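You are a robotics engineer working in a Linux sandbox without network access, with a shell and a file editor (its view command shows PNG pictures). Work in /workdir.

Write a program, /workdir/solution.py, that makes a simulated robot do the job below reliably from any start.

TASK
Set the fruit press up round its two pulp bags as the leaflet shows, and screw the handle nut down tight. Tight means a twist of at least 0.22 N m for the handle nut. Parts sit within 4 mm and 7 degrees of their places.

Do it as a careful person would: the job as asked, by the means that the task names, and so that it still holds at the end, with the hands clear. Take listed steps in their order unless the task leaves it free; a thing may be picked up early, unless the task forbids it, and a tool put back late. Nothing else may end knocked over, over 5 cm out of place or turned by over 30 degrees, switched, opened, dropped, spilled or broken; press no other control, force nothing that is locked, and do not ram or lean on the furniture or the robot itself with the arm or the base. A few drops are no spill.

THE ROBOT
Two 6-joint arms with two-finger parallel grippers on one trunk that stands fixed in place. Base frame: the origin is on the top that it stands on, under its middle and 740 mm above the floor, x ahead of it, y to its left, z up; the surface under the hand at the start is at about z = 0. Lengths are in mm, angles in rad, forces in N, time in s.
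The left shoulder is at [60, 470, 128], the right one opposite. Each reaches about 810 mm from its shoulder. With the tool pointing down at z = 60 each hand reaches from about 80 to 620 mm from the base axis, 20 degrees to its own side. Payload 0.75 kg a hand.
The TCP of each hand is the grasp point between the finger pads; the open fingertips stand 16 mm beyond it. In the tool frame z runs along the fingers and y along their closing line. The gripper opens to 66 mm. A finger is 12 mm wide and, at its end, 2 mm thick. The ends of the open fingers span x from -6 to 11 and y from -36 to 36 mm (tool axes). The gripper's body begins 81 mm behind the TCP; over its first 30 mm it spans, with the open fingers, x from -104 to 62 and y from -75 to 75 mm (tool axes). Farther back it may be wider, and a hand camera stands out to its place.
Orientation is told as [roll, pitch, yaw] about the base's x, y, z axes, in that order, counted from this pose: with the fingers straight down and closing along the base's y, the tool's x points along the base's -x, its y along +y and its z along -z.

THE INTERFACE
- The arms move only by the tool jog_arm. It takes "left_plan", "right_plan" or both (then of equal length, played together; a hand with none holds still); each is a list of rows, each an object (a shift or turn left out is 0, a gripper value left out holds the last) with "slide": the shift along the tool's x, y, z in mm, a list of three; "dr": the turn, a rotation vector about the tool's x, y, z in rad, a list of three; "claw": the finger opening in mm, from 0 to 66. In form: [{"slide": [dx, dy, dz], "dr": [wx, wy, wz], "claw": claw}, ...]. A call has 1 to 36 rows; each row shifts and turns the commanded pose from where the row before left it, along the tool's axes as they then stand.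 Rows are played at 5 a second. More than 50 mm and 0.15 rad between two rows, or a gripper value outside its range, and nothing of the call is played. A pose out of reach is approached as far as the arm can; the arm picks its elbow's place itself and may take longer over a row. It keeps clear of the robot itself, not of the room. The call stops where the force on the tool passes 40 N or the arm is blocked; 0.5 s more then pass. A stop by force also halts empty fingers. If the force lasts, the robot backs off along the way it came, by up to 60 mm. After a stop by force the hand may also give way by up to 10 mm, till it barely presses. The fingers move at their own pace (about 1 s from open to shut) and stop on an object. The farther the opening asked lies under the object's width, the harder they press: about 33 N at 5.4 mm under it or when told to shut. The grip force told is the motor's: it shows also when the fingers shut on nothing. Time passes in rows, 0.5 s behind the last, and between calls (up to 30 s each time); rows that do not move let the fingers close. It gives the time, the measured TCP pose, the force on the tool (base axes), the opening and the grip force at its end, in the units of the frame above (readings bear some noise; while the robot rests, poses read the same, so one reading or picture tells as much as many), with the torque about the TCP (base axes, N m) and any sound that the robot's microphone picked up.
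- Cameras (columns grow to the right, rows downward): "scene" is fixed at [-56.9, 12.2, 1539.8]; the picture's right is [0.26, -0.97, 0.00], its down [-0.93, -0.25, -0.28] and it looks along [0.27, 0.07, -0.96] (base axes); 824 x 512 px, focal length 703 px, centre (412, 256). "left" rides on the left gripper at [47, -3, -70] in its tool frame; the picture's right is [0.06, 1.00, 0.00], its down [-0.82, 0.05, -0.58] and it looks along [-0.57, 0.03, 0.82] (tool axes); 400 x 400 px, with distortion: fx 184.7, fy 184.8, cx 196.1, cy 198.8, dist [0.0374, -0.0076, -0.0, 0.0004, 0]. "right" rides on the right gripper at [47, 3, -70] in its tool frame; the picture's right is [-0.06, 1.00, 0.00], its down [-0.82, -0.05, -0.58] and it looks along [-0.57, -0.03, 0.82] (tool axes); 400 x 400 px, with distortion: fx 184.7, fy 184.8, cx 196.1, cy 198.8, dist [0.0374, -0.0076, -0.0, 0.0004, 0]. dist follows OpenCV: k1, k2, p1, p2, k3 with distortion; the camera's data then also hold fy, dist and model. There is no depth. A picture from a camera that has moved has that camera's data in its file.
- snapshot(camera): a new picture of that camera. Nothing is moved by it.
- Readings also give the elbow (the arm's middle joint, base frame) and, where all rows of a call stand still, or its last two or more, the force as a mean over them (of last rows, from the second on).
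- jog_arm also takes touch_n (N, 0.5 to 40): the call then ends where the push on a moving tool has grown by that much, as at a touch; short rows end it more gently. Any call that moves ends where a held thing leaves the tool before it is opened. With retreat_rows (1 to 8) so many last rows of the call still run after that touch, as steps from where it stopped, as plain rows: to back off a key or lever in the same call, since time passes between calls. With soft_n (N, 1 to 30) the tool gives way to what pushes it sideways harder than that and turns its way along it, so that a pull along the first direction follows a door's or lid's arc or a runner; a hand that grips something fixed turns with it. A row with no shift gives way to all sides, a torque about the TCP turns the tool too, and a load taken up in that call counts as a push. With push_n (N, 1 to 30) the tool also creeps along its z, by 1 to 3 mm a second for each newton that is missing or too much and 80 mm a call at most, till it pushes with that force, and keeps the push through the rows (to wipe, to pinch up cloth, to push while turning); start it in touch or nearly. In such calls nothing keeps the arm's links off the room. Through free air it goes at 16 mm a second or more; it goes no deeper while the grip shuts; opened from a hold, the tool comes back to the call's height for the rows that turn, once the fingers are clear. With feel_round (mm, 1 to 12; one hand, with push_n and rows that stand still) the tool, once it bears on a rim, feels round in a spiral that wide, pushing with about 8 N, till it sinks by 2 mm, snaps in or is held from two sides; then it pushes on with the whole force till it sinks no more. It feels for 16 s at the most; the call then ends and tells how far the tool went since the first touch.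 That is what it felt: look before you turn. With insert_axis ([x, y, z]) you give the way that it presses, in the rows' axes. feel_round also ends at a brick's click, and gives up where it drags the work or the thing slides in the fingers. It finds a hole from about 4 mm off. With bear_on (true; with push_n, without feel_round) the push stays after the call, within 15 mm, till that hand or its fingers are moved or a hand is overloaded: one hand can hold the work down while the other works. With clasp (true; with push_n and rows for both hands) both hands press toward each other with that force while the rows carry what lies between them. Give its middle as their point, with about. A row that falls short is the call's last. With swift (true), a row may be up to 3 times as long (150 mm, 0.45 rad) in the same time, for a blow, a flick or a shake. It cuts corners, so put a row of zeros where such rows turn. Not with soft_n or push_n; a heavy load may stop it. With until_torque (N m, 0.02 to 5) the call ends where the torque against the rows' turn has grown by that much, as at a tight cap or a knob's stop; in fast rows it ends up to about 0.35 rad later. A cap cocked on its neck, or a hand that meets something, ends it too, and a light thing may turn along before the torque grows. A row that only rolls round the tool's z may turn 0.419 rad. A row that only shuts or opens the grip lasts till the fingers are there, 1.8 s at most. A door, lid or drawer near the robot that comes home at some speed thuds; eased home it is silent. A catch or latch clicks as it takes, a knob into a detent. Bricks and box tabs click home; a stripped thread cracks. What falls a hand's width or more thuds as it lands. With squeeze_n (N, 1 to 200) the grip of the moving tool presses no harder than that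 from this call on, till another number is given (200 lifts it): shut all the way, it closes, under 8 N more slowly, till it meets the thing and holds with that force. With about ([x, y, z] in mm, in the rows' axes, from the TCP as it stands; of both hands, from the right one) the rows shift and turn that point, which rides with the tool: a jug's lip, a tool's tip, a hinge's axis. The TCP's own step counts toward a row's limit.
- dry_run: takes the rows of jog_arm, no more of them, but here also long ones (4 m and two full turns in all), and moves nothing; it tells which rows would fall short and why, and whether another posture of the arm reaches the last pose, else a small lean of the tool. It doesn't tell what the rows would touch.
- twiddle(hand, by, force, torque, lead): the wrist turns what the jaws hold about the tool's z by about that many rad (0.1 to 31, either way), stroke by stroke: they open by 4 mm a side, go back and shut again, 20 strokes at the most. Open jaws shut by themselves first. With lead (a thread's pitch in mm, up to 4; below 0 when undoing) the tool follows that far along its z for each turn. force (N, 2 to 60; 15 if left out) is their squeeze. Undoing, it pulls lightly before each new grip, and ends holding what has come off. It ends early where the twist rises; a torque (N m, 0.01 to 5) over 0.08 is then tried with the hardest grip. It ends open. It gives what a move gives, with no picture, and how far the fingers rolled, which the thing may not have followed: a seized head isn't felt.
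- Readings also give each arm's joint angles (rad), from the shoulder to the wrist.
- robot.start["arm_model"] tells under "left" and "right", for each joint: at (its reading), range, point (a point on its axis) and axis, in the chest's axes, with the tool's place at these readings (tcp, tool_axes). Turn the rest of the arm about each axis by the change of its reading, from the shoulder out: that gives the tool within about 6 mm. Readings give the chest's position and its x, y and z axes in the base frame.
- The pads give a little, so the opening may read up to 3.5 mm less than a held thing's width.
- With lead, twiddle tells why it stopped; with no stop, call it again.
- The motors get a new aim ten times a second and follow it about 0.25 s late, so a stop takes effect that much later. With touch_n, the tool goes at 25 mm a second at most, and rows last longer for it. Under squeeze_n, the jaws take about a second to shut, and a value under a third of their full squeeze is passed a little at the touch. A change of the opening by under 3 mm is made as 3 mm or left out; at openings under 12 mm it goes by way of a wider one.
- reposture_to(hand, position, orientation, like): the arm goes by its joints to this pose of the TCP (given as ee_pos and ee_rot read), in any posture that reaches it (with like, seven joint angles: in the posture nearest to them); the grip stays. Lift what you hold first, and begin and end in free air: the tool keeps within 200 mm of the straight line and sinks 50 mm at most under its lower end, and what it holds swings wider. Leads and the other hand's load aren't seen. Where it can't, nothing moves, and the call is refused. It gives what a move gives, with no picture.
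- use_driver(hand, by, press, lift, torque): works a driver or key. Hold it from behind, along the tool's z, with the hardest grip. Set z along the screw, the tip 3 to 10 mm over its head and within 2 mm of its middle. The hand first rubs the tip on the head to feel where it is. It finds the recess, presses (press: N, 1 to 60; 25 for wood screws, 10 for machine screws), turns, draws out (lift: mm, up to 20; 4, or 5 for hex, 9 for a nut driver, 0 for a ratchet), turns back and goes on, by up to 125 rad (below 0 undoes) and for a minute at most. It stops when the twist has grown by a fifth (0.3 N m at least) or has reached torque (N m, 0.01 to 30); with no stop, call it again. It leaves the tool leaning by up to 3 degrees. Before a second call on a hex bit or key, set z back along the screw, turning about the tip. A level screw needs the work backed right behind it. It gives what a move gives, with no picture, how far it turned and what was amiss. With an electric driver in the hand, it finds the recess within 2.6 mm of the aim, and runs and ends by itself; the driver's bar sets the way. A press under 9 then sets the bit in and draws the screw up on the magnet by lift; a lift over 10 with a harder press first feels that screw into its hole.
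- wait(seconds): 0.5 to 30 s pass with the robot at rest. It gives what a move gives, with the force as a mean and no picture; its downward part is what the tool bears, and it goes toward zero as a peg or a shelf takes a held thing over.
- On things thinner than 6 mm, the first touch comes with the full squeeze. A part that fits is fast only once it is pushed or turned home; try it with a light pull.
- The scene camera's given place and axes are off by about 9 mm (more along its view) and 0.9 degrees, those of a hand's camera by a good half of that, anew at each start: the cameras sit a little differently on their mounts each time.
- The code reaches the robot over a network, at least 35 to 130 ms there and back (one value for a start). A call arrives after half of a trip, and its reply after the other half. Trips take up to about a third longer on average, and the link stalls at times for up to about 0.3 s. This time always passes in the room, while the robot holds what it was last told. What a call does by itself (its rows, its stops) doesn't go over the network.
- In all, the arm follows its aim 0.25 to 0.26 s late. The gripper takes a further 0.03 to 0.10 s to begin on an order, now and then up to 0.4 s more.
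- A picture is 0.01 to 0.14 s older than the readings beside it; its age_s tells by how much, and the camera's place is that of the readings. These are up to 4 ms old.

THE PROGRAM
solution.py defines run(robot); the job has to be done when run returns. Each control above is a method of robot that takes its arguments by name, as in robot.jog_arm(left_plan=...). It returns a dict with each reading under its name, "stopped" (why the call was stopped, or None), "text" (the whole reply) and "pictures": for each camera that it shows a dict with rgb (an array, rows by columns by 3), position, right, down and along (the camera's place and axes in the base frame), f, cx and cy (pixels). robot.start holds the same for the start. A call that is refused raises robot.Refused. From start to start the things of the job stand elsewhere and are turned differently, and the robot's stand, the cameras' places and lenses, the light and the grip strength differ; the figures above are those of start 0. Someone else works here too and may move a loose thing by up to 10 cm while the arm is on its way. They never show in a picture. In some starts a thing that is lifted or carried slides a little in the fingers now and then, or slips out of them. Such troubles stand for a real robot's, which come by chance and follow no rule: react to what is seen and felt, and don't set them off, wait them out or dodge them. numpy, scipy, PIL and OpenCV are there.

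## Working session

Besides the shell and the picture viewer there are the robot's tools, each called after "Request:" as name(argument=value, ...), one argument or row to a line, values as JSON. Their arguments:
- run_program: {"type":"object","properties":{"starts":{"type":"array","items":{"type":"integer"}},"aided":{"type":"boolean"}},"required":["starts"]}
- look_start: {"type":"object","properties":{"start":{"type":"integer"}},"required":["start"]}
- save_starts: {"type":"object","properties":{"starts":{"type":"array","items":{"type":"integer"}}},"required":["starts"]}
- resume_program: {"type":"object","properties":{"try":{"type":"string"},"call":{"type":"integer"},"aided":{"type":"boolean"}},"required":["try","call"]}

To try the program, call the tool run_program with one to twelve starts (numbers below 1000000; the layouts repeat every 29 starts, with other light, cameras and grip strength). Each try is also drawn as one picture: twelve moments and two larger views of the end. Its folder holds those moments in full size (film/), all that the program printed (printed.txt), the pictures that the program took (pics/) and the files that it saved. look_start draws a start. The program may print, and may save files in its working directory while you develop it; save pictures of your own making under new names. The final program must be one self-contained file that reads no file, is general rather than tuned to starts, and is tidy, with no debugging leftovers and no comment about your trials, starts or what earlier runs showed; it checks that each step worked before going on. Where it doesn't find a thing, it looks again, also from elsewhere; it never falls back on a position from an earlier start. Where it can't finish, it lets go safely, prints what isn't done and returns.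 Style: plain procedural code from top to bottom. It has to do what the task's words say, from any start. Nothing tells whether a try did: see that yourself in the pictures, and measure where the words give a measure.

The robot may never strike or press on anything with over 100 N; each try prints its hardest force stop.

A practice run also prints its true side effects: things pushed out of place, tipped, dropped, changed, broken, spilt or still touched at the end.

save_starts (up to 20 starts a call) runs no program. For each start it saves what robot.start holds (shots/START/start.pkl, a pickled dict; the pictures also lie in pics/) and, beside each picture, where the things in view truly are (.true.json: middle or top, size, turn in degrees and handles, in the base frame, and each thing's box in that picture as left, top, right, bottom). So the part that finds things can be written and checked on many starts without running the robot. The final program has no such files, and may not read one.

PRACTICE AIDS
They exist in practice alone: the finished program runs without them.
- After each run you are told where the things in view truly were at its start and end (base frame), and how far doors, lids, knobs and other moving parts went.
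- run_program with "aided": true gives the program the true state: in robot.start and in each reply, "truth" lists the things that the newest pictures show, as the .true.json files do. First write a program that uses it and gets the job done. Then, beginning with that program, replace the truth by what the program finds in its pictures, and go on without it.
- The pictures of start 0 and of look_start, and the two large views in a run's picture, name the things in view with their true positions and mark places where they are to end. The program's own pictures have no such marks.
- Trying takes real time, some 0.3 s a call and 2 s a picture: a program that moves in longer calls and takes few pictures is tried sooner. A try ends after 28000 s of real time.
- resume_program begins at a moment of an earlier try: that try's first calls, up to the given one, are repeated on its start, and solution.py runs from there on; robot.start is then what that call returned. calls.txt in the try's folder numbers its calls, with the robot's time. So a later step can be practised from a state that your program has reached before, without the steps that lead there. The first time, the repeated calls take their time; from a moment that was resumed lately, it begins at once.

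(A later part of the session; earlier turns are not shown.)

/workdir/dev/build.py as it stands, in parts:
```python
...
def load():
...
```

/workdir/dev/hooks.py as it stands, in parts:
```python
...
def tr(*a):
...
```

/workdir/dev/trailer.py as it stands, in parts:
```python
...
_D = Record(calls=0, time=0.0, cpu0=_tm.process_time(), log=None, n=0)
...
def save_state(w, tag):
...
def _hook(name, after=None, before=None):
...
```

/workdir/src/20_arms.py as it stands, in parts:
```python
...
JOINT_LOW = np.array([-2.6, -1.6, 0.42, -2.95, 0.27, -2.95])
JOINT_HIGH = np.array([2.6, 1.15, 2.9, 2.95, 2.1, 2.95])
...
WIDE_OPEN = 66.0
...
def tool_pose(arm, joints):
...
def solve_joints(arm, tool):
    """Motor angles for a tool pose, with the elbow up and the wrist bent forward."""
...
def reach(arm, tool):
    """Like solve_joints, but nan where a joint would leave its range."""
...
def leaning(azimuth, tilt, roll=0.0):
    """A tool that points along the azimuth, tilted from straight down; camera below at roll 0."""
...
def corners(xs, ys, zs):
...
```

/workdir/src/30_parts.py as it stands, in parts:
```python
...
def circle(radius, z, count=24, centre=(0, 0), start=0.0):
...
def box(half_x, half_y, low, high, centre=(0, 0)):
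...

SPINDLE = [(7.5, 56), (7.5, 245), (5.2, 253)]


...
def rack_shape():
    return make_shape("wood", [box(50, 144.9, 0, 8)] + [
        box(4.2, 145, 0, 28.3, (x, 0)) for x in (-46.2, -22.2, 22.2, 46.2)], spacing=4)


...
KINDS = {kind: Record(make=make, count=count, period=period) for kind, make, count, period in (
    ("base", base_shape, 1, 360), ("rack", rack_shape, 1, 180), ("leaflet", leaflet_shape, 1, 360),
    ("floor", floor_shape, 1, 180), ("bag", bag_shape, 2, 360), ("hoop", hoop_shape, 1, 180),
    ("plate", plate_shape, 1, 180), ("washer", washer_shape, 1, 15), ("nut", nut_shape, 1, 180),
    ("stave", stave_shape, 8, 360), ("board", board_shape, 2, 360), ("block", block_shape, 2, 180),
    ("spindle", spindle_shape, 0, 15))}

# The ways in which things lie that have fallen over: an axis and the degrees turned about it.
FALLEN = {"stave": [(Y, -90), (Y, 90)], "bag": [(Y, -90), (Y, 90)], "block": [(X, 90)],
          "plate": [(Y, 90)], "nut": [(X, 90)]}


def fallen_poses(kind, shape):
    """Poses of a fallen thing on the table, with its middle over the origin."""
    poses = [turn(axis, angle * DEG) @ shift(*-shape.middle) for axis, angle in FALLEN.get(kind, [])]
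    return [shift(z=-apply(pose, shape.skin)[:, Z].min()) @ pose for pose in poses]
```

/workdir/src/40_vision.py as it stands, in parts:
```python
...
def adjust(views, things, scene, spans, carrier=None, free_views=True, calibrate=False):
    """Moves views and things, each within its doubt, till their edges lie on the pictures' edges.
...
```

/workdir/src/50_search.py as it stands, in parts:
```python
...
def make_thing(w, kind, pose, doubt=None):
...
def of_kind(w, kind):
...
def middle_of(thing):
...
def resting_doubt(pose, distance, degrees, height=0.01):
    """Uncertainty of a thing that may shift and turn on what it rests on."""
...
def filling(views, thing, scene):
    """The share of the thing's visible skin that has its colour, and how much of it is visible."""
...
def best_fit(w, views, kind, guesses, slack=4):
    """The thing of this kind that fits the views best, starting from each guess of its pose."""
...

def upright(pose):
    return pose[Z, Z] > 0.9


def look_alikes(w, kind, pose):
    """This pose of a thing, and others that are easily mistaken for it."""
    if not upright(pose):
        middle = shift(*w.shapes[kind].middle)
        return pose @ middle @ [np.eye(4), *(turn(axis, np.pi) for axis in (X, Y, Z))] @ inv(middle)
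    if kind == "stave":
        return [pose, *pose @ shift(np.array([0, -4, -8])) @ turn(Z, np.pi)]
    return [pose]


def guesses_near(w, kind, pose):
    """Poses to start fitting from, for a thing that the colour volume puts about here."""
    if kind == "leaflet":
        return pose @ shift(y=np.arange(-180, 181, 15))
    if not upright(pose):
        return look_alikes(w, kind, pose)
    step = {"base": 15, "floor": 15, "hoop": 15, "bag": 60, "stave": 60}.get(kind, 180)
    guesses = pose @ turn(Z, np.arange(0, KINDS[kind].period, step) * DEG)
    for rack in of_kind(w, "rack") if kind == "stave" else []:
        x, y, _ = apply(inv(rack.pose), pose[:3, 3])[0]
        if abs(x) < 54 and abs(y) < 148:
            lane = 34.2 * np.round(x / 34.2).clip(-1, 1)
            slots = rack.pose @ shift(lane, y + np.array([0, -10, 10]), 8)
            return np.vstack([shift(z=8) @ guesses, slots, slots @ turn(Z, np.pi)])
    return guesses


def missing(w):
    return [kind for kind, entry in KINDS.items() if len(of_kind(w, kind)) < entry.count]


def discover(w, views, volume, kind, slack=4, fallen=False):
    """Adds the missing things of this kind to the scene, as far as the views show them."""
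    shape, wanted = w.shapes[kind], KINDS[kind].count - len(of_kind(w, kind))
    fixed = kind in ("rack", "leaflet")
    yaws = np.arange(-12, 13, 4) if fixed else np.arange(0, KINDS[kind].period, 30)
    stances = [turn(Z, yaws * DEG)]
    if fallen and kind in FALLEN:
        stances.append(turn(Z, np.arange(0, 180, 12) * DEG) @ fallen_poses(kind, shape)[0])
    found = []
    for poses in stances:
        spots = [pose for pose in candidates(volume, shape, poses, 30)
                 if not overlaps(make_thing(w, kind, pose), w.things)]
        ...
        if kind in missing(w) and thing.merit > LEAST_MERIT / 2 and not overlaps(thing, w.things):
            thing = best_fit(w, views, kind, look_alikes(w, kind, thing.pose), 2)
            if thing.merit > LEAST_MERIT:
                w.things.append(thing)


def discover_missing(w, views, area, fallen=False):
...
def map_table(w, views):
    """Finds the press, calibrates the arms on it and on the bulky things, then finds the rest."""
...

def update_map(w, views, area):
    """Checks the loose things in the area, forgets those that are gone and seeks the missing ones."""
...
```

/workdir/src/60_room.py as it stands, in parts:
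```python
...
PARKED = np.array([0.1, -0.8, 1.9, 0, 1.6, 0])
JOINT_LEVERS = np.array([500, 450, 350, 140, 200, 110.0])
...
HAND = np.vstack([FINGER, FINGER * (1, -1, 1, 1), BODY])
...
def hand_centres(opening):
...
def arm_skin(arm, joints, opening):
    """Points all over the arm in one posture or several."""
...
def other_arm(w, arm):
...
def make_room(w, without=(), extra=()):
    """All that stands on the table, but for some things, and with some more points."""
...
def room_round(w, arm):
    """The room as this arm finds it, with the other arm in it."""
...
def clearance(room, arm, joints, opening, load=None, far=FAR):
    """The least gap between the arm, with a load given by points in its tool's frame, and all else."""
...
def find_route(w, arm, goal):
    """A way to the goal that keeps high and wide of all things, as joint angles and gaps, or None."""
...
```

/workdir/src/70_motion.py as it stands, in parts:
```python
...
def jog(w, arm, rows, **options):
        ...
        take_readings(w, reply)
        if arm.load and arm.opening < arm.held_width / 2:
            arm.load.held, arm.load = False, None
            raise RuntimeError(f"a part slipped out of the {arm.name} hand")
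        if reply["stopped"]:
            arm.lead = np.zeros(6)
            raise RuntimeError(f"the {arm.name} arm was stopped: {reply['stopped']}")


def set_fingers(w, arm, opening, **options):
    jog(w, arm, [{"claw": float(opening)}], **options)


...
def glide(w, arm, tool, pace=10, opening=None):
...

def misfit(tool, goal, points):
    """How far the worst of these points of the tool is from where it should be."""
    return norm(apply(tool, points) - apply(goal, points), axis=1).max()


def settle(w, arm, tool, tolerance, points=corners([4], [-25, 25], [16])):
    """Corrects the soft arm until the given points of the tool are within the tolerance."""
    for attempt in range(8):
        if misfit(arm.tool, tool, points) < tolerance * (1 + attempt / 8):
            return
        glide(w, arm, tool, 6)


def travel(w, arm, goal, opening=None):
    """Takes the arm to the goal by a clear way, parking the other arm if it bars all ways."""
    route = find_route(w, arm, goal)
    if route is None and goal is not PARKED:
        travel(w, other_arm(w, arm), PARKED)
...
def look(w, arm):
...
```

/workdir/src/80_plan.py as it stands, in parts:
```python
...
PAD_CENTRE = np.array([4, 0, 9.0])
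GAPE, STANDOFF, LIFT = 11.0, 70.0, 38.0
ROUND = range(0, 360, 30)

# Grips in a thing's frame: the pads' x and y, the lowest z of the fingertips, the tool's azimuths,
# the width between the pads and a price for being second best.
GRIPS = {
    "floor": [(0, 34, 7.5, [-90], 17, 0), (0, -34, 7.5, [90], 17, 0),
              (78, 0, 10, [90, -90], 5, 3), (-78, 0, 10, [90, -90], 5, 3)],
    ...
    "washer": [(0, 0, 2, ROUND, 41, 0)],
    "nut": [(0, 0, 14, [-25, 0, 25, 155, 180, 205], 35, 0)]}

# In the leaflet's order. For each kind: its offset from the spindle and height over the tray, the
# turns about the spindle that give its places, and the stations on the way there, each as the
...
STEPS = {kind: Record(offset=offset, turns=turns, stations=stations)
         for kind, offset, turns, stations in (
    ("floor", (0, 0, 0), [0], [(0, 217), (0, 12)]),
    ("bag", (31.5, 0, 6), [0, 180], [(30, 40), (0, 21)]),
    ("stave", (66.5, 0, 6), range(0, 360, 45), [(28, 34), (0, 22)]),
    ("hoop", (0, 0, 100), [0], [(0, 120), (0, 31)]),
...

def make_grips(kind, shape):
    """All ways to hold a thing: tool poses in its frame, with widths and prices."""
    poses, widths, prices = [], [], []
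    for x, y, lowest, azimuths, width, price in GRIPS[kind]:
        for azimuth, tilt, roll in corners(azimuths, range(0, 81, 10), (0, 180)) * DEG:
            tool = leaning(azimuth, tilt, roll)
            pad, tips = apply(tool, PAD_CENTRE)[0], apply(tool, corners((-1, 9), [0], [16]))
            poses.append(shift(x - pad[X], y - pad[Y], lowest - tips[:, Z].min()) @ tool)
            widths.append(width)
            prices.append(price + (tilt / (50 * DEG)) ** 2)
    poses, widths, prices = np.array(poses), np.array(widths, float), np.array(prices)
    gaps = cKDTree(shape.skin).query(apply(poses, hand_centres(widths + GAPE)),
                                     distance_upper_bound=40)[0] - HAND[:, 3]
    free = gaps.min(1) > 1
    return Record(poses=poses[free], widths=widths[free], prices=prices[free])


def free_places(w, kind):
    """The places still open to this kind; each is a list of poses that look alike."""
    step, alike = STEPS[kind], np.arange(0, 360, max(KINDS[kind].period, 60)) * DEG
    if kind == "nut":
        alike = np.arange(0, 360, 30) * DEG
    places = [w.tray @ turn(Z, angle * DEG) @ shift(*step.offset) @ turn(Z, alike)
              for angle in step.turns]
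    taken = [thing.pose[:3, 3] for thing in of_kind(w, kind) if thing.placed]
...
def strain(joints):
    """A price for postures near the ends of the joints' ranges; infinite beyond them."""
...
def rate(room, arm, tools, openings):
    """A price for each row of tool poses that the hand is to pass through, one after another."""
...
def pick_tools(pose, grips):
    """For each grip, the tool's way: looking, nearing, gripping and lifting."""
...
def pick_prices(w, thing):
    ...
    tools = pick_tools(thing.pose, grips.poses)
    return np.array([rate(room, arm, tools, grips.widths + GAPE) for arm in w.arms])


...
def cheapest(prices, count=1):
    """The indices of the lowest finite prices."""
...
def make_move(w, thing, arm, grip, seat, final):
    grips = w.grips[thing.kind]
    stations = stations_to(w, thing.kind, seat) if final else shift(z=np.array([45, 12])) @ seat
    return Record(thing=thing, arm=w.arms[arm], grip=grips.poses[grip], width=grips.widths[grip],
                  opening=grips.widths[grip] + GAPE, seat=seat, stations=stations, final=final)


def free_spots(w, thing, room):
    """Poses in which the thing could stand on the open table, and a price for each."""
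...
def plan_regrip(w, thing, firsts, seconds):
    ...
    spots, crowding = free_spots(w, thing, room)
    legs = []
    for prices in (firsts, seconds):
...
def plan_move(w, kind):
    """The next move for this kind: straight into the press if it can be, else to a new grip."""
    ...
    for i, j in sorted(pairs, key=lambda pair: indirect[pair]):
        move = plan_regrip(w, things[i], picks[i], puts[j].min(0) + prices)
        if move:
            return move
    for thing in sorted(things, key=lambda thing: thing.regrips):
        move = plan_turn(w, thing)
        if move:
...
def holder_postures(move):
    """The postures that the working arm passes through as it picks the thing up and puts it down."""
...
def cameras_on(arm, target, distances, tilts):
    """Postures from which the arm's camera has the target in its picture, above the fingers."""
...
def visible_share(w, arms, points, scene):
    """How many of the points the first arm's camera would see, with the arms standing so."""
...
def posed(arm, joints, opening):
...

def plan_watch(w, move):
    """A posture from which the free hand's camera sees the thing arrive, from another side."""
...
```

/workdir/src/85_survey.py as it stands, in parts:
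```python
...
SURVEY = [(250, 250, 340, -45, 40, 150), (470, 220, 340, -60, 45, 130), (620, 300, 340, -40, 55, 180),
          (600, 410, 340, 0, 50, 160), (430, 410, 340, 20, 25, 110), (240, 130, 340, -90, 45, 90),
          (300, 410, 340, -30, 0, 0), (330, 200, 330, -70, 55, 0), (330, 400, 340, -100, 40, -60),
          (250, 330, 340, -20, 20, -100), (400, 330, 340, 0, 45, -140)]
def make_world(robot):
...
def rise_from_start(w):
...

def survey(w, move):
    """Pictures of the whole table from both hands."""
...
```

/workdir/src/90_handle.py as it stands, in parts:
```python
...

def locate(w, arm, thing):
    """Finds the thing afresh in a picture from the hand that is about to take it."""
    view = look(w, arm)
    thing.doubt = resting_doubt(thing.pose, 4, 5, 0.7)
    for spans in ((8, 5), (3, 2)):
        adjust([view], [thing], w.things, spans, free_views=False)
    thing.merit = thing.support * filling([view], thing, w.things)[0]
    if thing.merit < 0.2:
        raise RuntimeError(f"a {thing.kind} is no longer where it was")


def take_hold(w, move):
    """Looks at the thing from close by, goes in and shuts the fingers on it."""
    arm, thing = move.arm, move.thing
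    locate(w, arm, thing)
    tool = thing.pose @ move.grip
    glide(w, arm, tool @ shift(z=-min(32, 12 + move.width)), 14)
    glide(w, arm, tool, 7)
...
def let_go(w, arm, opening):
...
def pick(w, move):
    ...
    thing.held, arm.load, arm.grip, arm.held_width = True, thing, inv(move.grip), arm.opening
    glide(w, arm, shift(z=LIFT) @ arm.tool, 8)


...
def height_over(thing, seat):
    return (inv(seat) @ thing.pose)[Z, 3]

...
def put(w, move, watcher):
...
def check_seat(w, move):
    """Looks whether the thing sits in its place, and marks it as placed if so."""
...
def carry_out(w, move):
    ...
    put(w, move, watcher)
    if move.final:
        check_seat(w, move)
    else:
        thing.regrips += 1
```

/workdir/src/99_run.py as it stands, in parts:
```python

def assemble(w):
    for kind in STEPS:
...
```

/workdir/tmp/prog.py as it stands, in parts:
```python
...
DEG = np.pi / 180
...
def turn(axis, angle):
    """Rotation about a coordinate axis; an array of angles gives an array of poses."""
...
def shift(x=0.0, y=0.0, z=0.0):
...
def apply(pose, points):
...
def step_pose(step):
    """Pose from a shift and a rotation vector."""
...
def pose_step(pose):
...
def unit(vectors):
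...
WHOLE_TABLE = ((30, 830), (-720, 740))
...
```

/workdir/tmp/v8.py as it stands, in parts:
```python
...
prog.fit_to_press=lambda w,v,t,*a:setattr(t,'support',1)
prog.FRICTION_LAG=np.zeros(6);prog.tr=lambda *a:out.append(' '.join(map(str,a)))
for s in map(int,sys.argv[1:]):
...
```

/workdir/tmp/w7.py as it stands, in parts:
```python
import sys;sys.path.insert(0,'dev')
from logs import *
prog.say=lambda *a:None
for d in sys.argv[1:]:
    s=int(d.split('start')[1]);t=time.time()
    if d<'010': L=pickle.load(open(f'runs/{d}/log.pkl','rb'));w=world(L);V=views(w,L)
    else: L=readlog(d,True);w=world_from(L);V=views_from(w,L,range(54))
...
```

```bash
cd /workdir && python - <<'E'
def sub(p,a,b,n=1):
    s=open(p).read();assert s.count(a)==n,(p,a,s.count(a));open(p,'w').write(s.replace(a,b))
def between(p,a,b,new):
    s=open(p).read();assert s.count(a)==1,(p,a);i=s.index(a);j=s.index(b,i) if b else len(s);open(p,'w').write(s[:i]+new+s[j:])
open('dev/ed.py','w').write('''def sub(p,a,b,n=1):
    p='/workdir/src/'+p+'.py' if '/' not in p else p
    s=open(p).read();assert s.count(a)==n,(p,a,s.count(a));open(p,'w').write(s.replace(a,b))
def between(p,a,b,new):
    p='/workdir/src/'+p+'.py' if '/' not in p else p
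    s=open(p).read();assert s.count(a)==1,(p,a,s.count(a));i=s.index(a);j=s.index(b,i+1) if b else len(s);open(p,'w').write(s[:i]+new+s[j:])
''')
E
cat > tmp/e.py <<'E'
import sys;sys.path.insert(0,'dev')
from ed import *
between('30_parts','# The ways in which things lie',None,'''# The ways in which things lie that have fallen over: an axis and the degrees turned about it.
FALLEN = {"stave": [(Y, -90), (Y, 90)]}


def stances(kind, shape):
    """The poses in which a thing rests on the table at the origin, the upright one first."""
    poses = [turn(axis, angle * DEG) @ shift(*-shape.middle) for axis, angle in FALLEN.get(kind, [])]
    return np.array([np.eye(4)] + [shift(z=-apply(pose, shape.skin)[:, Z].min()) @ pose
                                   for pose in poses])


''')
between('50_search','def upright(pose)','def missing(','''def upright(pose):
    return pose[Z, Z] > 0.9


def rack_slots(w, pose):
    """If this pose is over the rack, poses along the nearest of its lanes."""
    for rack in of_kind(w, "rack"):
        x, y, _ = apply(inv(rack.pose), pose[:3, 3])[0]
        if abs(x) < 54 and abs(y) < 148:
            lane = 34.2 * np.round(x / 34.2).clip(-1, 1)
            return list(rack.pose @ shift(lane, y + np.array([0, -10, 10]), RACK_FLOOR))
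    return []


def grounded(w, pose):
    """An upright pose, set on the table or in the rack."""
    height = RACK_FLOOR if rack_slots(w, pose) else 0
    return shift(z=height - pose[Z, 3]) @ pose if upright(pose) else pose


def look_alikes(w, kind, pose):
    """This pose of a thing, and others that are easily mistaken for it."""
    if not upright(pose):
        middle = shift(*w.shapes[kind].middle)
        return pose @ middle @ [np.eye(4), *(turn(axis, np.pi) for axis in (X, Y, Z))] @ inv(middle)
    if kind == "stave":
        return [pose, *pose @ shift(np.array([0, -4, -8])) @ turn(Z, np.pi)]
    return [pose]


def guesses_near(w, kind, pose):
    """Poses to start fitting from, for a thing that the colour volume puts about here."""
    if kind == "leaflet":
        return pose @ shift(y=np.arange(-180, 181, 15))
    if not upright(pose):
        return look_alikes(w, kind, pose)
    step = {"base": 15, "floor": 15, "hoop": 15, "bag": 60, "stave": 60}.get(kind, 180)
    spins = turn(Z, np.arange(0, KINDS[kind].period, step) * DEG)
    if kind != "stave":
        return pose @ spins
    slots = [slot @ turn(Z, angle) for slot in rack_slots(w, pose) for angle in (0, np.pi)]
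    return [*grounded(w, pose) @ spins, *slots]


''')
between('50_search','    stances = [turn(Z, yaws','    found = []','''    families = [turn(Z, yaws * DEG)]
    if fallen and kind in FALLEN:
        families.append(turn(Z, np.arange(0, 180, 12) * DEG) @ stances(kind, shape)[1])
''')
sub('50_search','    for poses in stances:','    for poses in families:')
sub('50_search','''            thing = best_fit(w, views, kind, look_alikes(w, kind, thing.pose), 2)
''','''            pose = grounded(w, thing.pose) if kind == "stave" else thing.pose
            thing = best_fit(w, views, kind, look_alikes(w, kind, pose), 2)
''')
sub('30_parts','SPINDLE = [(7.5, 56), (7.5, 245), (5.2, 253)]','SPINDLE = [(7.5, 56), (7.5, 245), (5.2, 253)]\nRACK_FLOOR = 8.0')
sub('30_parts','box(50, 144.9, 0, 8)','box(50, 144.9, 0, RACK_FLOOR)')
between('50_search','def update_map(',None,'''def refit(w, views, thing, guesses):
    """Fits a known thing afresh, and forgets it if the views do not show it."""
    w.things = [item for item in w.things if item is not thing]
    found = best_fit(w, views, thing.kind, guesses)
    if found.merit > LEAST_MERIT:
        thing.pose, thing.merit = found.pose, found.merit
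        w.things.append(thing)


def loose_things(w):
    return [thing for thing in w.things if thing.kind in STEPS and not thing.placed]


def update_map(w, views, area):
    """Checks the loose things that the views show in this area, and seeks the missing ones."""
    for thing in loose_things(w):
        inside = all(low < at < high for at, (low, high) in zip(middle_of(thing), area))
        if inside and not thing.held and filling(views, thing, w.things)[1] > 0.8:
            refit(w, views, thing, [thing.pose])
    discover_missing(w, views, area, fallen=True)
''')

# grips by stance
between('80_plan','# Grips in a thing\'s frame','    "floor": [(0, 34','''# Grips for each stance of a thing: the pads' x and y, the lowest z of the fingertips, the tool's
# azimuths, the width between the pads and a price for being second best.
GRIPS = {
''')
sub('80_plan','''    "nut": [(0, 0, 14, [-25, 0, 25, 155, 180, 205], 35, 0)]}
''','''    "nut": [(0, 0, 14, [-25, 0, 25, 155, 180, 205], 35, 0)]}
FALLEN_GRIPS = {"stave": [[(x, 0, 1, [0, 180], 42, 1)] for x in (-24, 24)]}
''')
between('80_plan','def make_grips(','def free_places','''def make_grips(kind, shape):
    """All ways to hold a thing: tool poses in its frame, with widths, prices and stances."""
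    poses, facts = [], []
    tables = [GRIPS[kind]] + FALLEN_GRIPS.get(kind, [])
    for number, (stance, table) in enumerate(zip(stances(kind, shape), tables)):
        for x, y, lowest, azimuths, width, price in table:
            for azimuth, tilt, roll in corners(azimuths, range(0, 81, 10), (0, 180)) * DEG:
                tool = leaning(azimuth, tilt, roll)
                pad, tips = apply(tool, PAD_CENTRE)[0], apply(tool, corners((-1, 9), [0], [16]))
                poses.append(inv(stance) @ shift(x - pad[X], y - pad[Y], lowest - tips[:, Z].min()) @ tool)
                facts.append((width, price + (tilt / (50 * DEG)) ** 2, number))
    poses, (widths, prices, numbers) = np.array(poses), np.transpose(facts)
    gaps = cKDTree(shape.skin).query(apply(poses, hand_centres(widths + GAPE)),
                                     distance_upper_bound=40)[0] - HAND[:, 3]
    free = gaps.min(1) > 1
    return Record(poses=poses[free], widths=widths[free], prices=prices[free], stances=numbers[free])


def stance_of(thing):
    """The number of the stance that is most like the way the thing rests."""
    return (stances(thing.kind, thing.shape)[:, Z, :3] @ thing.pose[Z, :3]).argmax()


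''')
sub('80_plan','''    return np.array([rate(room, arm, tools, grips.widths + GAPE) for arm in w.arms])
''','''    tools[grips.stances != stance_of(thing)] = np.nan
    return np.array([rate(room, arm, tools, grips.widths + GAPE) for arm in w.arms])
''')
between('80_plan','def free_spots(','    legs = []','''def free_spots(shape, stance, room):
    """Poses in which a thing could rest on the open table, and a price for each."""
    spots = corners(np.arange(130, 650, 25), np.arange(-400, 401, 25), [15])
    reach_out = norm(apply(stance, shape.skin)[:, :2], axis=1).max()
    gaps = np.min([room.query(spots + (0, 0, up), distance_upper_bound=250)[0]
                   for up in (0, 50, 100)], 0) - reach_out
    spots, gaps = spots[gaps > 18], gaps[gaps > 18]
    poses = shift(*spots.T[:2])[:, None] @ turn(Z, np.arange(0, 360, 20) * DEG) @ stance
    return poses.reshape(-1, 4, 4), np.repeat(3 * np.clip(1 - gaps / 80, 0, 1) ** 2, poses.shape[1])


def from_above(grips, stance):
    """No price for the grips that come from above in this stance, and an infinite one for others."""
    return np.where((stance @ grips.poses)[:, Z, Z] < -0.15, 0, np.inf)


def plan_regrip(w, thing, firsts, seconds, number=0):
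    """A move to a spot on the table from which the thing can be taken with a better grip.

    firsts and seconds hold the prices, by arm and grip, of taking it now and of using that grip
    later; the number is that of its stance on the spot.
    """
    room, grips = make_room(w, [thing]), w.grips[thing.kind]
    stance = stances(thing.kind, thing.shape)[number]
    spots, crowding = free_spots(thing.shape, stance, room)
    firsts = firsts + from_above(grips, stance)
    seconds = np.where(grips.stances == number, seconds, np.inf)
''')
sub('80_plan','''        move = plan_regrip(w, things[i], picks[i], puts[j].min(0) + prices)
''','''        move = plan_regrip(w, things[i], picks[i], puts[j].min(0) + prices)
        if not move and stance_of(things[i]):
            raising = np.where(w.grips[kind].poses[:, Z, Z] < -0.6, [prices, prices], np.inf)
            move = plan_regrip(w, things[i], picks[i], raising, stance_of(things[i]))
''')
between('80_plan','def plan_watch(',None,'''def plan_view(w, arm, other, room, scene, points, taken, lowest=0):
    """A posture from which the arm's camera sees the points well, and not from the places taken."""
    target = points.mean(0)
    joints = np.vstack([arm.joints, cameras_on(arm, target, (170, 220, 280, 350), (25, 42, 58, 72))])
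    tools = tool_pose(arm, joints)
    rays = target - (tools @ arm.mount)[:, :3, 3]
    sameness = sum(np.abs(unit(rays) @ unit(target - place)) ** (2 * len(taken)) for place in taken)
    gaps = clearance(room, arm, joints, WIDE_OPEN, far=45)
    prices = (strain(joints) + norm(rays, axis=1) / 90 + 2.5 * sameness
              + np.where((gaps > 20) & (tools[:, Z, 3] > lowest), (45 - gaps) / 20, np.inf)
              + np.sqrt(norm((joints - arm.joints) * JOINT_LEVERS, axis=1) / 700))
    best, choice = np.inf, None
    for (k,) in cheapest(prices, 60):
        if prices[k] < best:
            share = visible_share(w, [posed(arm, joints[k], WIDE_OPEN), other], points, scene)
            if prices[k] + 7 * (1 - share) < best and share > 0.1:
                best, choice = prices[k] + 7 * (1 - share), joints[k]
    return choice


def plan_watch(w, move):
    """A posture from which the free hand's camera sees the thing arrive, from another side."""
    skin = move.thing.shape.skin[::len(move.thing.shape.skin) // 60]
    postures = holder_postures(move)
    holder = posed(move.arm, postures[-4], move.width)
    room = make_room(w, extra=[arm_skin(holder, postures, move.opening), *apply(move.stations, skin)])
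    return plan_view(w, other_arm(w, move.arm), holder, room,
                     [thing for thing in w.things if thing is not move.thing],
                     apply(move.stations[[0, -1, -1]], skin).reshape(-1, 3),
                     [(tool_pose(holder, holder.joints) @ holder.mount)[:3, 3]])
''')
between('85_survey','def survey(',None,'''def survey(w, move, swerve=0):
    """Pictures of the whole table from both hands."""
    views = []
    for arm in w.arms:
        move(w, other_arm(w, arm), PARKED)
        room, side = room_round(w, arm), -arm.sense
        for x, y, z, azimuth, tilt, roll in SURVEY:
            tool = shift(x, side * y, z) @ leaning(*np.array([
                side * (azimuth + swerve), tilt, side * roll]) * DEG)
            goal = np.clip(solve_joints(arm, tool), JOINT_LOW + 0.06, JOINT_HIGH - 0.06)
            if move is swing or clearance(room, arm, goal, arm.opening) > 20:
                move(w, arm, goal)
                views.append(look(w, arm))
    return views


def look_round(w, points, lowest, scene):
    """Pictures of these points from several sides, by the hands that can come near them."""
    views, target = [], points.mean(0)
    for arm in sorted(w.arms, key=lambda arm: -norm(arm.stand[:3, 3] - target)):
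        other = other_arm(w, arm)
        travel(w, other, PARKED, WIDE_OPEN)
        for _ in range(3 if norm(arm.stand[:3, 3] - target) > 600 else 4):
            vantage = plan_view(w, arm, other, room_round(w, arm), scene, points,
                                [view.pose[:3, 3] for view in views], lowest)
            if vantage is not None:
                travel(w, arm, vantage, WIDE_OPEN)
                views.append(look(w, arm))
    return views


def look_closely(w, thing):
    """Makes sure which way round a thing rests."""
    points = apply(thing.pose, thing.shape.skin[::len(thing.shape.skin) // 60])
    views = look_round(w, points, 60, [item for item in w.things if item is not thing])
    refit(w, views, thing, look_alikes(w, thing.kind, thing.pose))


def find_again(w, spot):
    """Looks round a spot, and then over the whole table, until no thing is missing."""
    known = list(w.things)
    if spot is not None:
        points = np.vstack([circle(radius, 25, 12, spot[:2]) for radius in (30, 70, 110)])
        area = [(at - 190, at + 190) for at in spot[:2]]
        update_map(w, look_round(w, points, 165, w.things), area)
    for swerve in (20, -20, 0):
        if missing(w):
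            update_map(w, survey(w, travel, swerve), WHOLE_TABLE)
    for thing in loose_things(w):
        if not upright(thing.pose) and not any(thing is item for item in known):
            look_closely(w, thing)
''')
sub('70_motion','''        if arm.load and arm.opening < arm.held_width / 2:
            arm.load.held, arm.load = False, None
            raise RuntimeError(f"a part slipped out of the {arm.name} hand")
        if reply["stopped"]:
            arm.lead = np.zeros(6)
''','''        if reply["stopped"]:
            arm.lead = np.array([0, 1, 1, 0, 0, 0.0])
        if arm.load and (arm.opening < arm.held_width / 2 or "left the tool" in str(reply["stopped"])):
            lost, arm.load = arm.load, None
            w.things = [thing for thing in w.things if thing is not lost]
            raise RuntimeError(f"a {lost.kind} slipped out of the {arm.name} hand")
        if reply["stopped"]:
''')
between('70_motion','def misfit(','def travel(','''def misfit(tool, goal, points):
    """How far the worst of these points of the tool is from its goal; the height counts less."""
    return norm((apply(tool, points) - apply(goal, points)) * (1, 1, 0.45), axis=1).max()


def settle(w, arm, tool, tolerance, points=corners([4], [-25, 25], [16])):
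    """Corrects the soft arm until the given points of the tool are within the tolerance."""
    for attempt in range(8):
        error = misfit(arm.tool, tool, points)
        if error < tolerance * (1 + attempt / 8):
            return
        glide(w, arm, arm.tool @ step_pose(pose_step(inv(arm.tool) @ tool) * (1 - 0.6 / (1 + error))), 6)


''')
sub('70_motion','''    route = find_route(w, arm, goal)
    if route is None and goal''','''    if norm((goal - arm.joints) * JOINT_LEVERS) < (40 if goal is PARKED else 2):
        return set_fingers(w, arm, opening) if opening else None
    route = find_route(w, arm, goal)
    if route is None and goal''')
between('90_handle','def locate(','def take_hold','''def locate(w, arm, thing):
    """Finds the thing afresh in a picture from the hand that is about to take it."""
    view, expected = look(w, arm), thing.pose
    trials = [make_thing(w, thing.kind, pose, resting_doubt(pose, 4, 5, 0.7))
              for pose in (look_alikes(w, thing.kind, expected) if upright(expected) else [expected])]
    others = [item for item in w.things if item is not thing]
    for trial in trials:
        for spans in ((8, 5), (3, 2)):
            adjust([view], [trial], others + [trial], spans, free_views=False)
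        trial.merit = trial.support * filling([view], trial, others)[0]
    if trials[0].merit < max(0.25, max(trial.merit for trial in trials) - 0.15):
        w.things = others
        raise RuntimeError(f"a {thing.kind} is no longer as it was")
    thing.pose, thing.support, thing.merit = trials[0].pose, trials[0].support, trials[0].merit


''')
sub('90_handle','''    glide(w, arm, shift(z=LIFT) @ arm.tool, 8)
''','''    lifted = shift(z=LIFT) @ arm.tool
    glide(w, arm, lifted, 8)
    settle(w, arm, lifted, 4)
''')
sub('90_handle','return (inv(seat) @ thing.pose)[Z, 3]','return thing.pose[Z, 3] - seat[Z, 3]')
sub('90_handle','''    if move.final:
        check_seat(w, move)
    else:
        thing.regrips += 1
''','''    if move.final:
        check_seat(w, move)
    else:
        thing.pose, thing.regrips = move.seat, thing.regrips + 1
''')
between('99_run','def assemble(',None,'''def set_aside(w, move):
    """Takes a load that has not found its place back to the table."""
    arm, thing = move.arm, move.thing
    if move.final and norm(thing.pose[:2, 3] - move.seat[:2, 3]) < 15:
        for station in move.stations[::-1]:
            if height_over(thing, station) < 0:
                glide(w, arm, station @ inv(arm.grip), 5)
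    room, grips = room_round(w, arm), inv(arm.grip)[None]
    spots, prices = free_spots(thing.shape, stances(thing.kind, thing.shape)[move.stance], room)
    prices = prices + strain(reach(arm, spots @ grips)) + norm((spots - thing.pose)[:, :3, 3], axis=1) / 300
    for (spot,) in cheapest(prices, 200):
        if rate(room, arm, pick_tools(spots[spot], grips), np.array([move.opening]))[0] < 5:
            move.seat, move.stations, move.final = spots[spot], shift(z=OVER_TABLE) @ spots[spot], False
            return put(w, move, None)
    raise RuntimeError(f"no room to set a {thing.kind} down")


def recover(w, move):
    """Gets the hand free after a mishap, and finds out how things stand where it happened."""
    arm, spot = move.arm, middle_of(move.thing)
    if arm.load:
        set_aside(w, move)
    elif clearance(make_room(w), arm, arm.joints, arm.opening) < 12:
        let_go(w, arm, max(arm.opening, move.opening))
    find_again(w, spot)


def next_kind(w):
    """The first kind in the leaflet's order that is not all in place."""
    for kind in STEPS:
        if sum(thing.placed for thing in of_kind(w, kind)) < KINDS[kind].count:
            return kind
    return None


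def assemble(w):
    mishaps, move = 0, None
    while next_kind(w):
        try:
            if move:
                recover(w, move)
            move = None
            if next_kind(w) in missing(w):
                raise RuntimeError(f"a {next_kind(w)} is not to be found")
            move = plan_move(w, next_kind(w))
            carry_out(w, move)
            move = None
        except RuntimeError as mishap:
            mishaps += 1
            if move is None or mishaps > 10:
                raise
            print(f"Trying again: {mishap}.")


def run(robot):
    w = make_world(robot)
    rise_from_start(w)
    map_table(w, survey(w, swing))
    w.tray = of_kind(w, "base")[0].pose @ shift(z=49)
    find_again(w, None)
    assemble(w)
''')
sub('80_plan','''else shift(z=np.array([45, 12])) @ seat''','''else shift(z=OVER_TABLE) @ seat''')
sub('80_plan','''seat=seat, stations=stations, final=final)''','''seat=seat, stations=stations, final=final,
                  stance=int(grips.stances[grip]))''')
sub('80_plan','GAPE, STANDOFF, LIFT = 11.0, 70.0, 38.0\n','GAPE, STANDOFF, LIFT = 11.0, 70.0, 38.0\nOVER_TABLE = np.array([45, 12])\n')
E
python tmp/e.py && sed -i 's/^prog.FRICTION_LAG=np.zeros(6);/prog.aims_for=lambda a,j:tool_pose(a.told,j);/' tmp/v8.py && python - <<'E'
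p='/workdir/dev/hooks.py';s=open(p).read()
s+='''
_hook("recover", None, lambda w, m: (tr("RECOVER"), save_state(w, "rec_c%d" % _D.calls)))
_hook("update_map", lambda r, w, v, a: tr("update_map", len(v), "views; missing", missing(w), " ".join("%s %.2f%s" % (t.kind[:2], t.merit, "" if upright(t.pose) else "L") for t in loose_things(w))))
_hook("look_closely", lambda r, w, t: tr("closely", t.merit, t.pose[:3]))
'''
open(p,'w').write(s)
E
time python tmp/v8.py 2 5 && cat dev/build.py
```

```text
2 cpu 15 sim 748 calls 320 pics 122 noroute 0 travels 71 [10, 12, 12, 13, 15, 16, 17, 17, 17, 17]
5 cpu 13 sim 730 calls 310 pics 120 noroute 0 travels 69 [10, 12, 12, 12, 12, 15, 16, 17, 17, 17]
import glob,sys,os
def source(dev=False,extra=''):
    s=''.join(open(f).read() for f in sorted(glob.glob('/workdir/src/*.py'))).rstrip()+'\n'
    if dev:
        hooks=open('/workdir/dev/hooks.py').read() if os.path.exists('/workdir/dev/hooks.py') else ''
        s+=open('/workdir/dev/trailer.py').read().replace('#HOOKS',hooks+extra)
    return s
def load():
    import types
    m=types.ModuleType('prog');sys.modules['prog']=m
    src=source(True);fn='/workdir/tmp/prog_%d.py'%(hash(src)%1)
    open(fn,'w').write(src);exec(compile(src,fn,'exec'),m.__dict__);return m
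if __name__=='__main__':
    a=sys.argv[1:]
    open('/workdir/solution.py','w').write(source(a[:1]!=['final'],open(a[0]).read() if a and a[0]!='final' else ''))
real	0m30.081s
user	0m29.624s
sys	0m0.285s
```

```bash
cd /workdir && python dev/build.py
```

```text
(no output)
```

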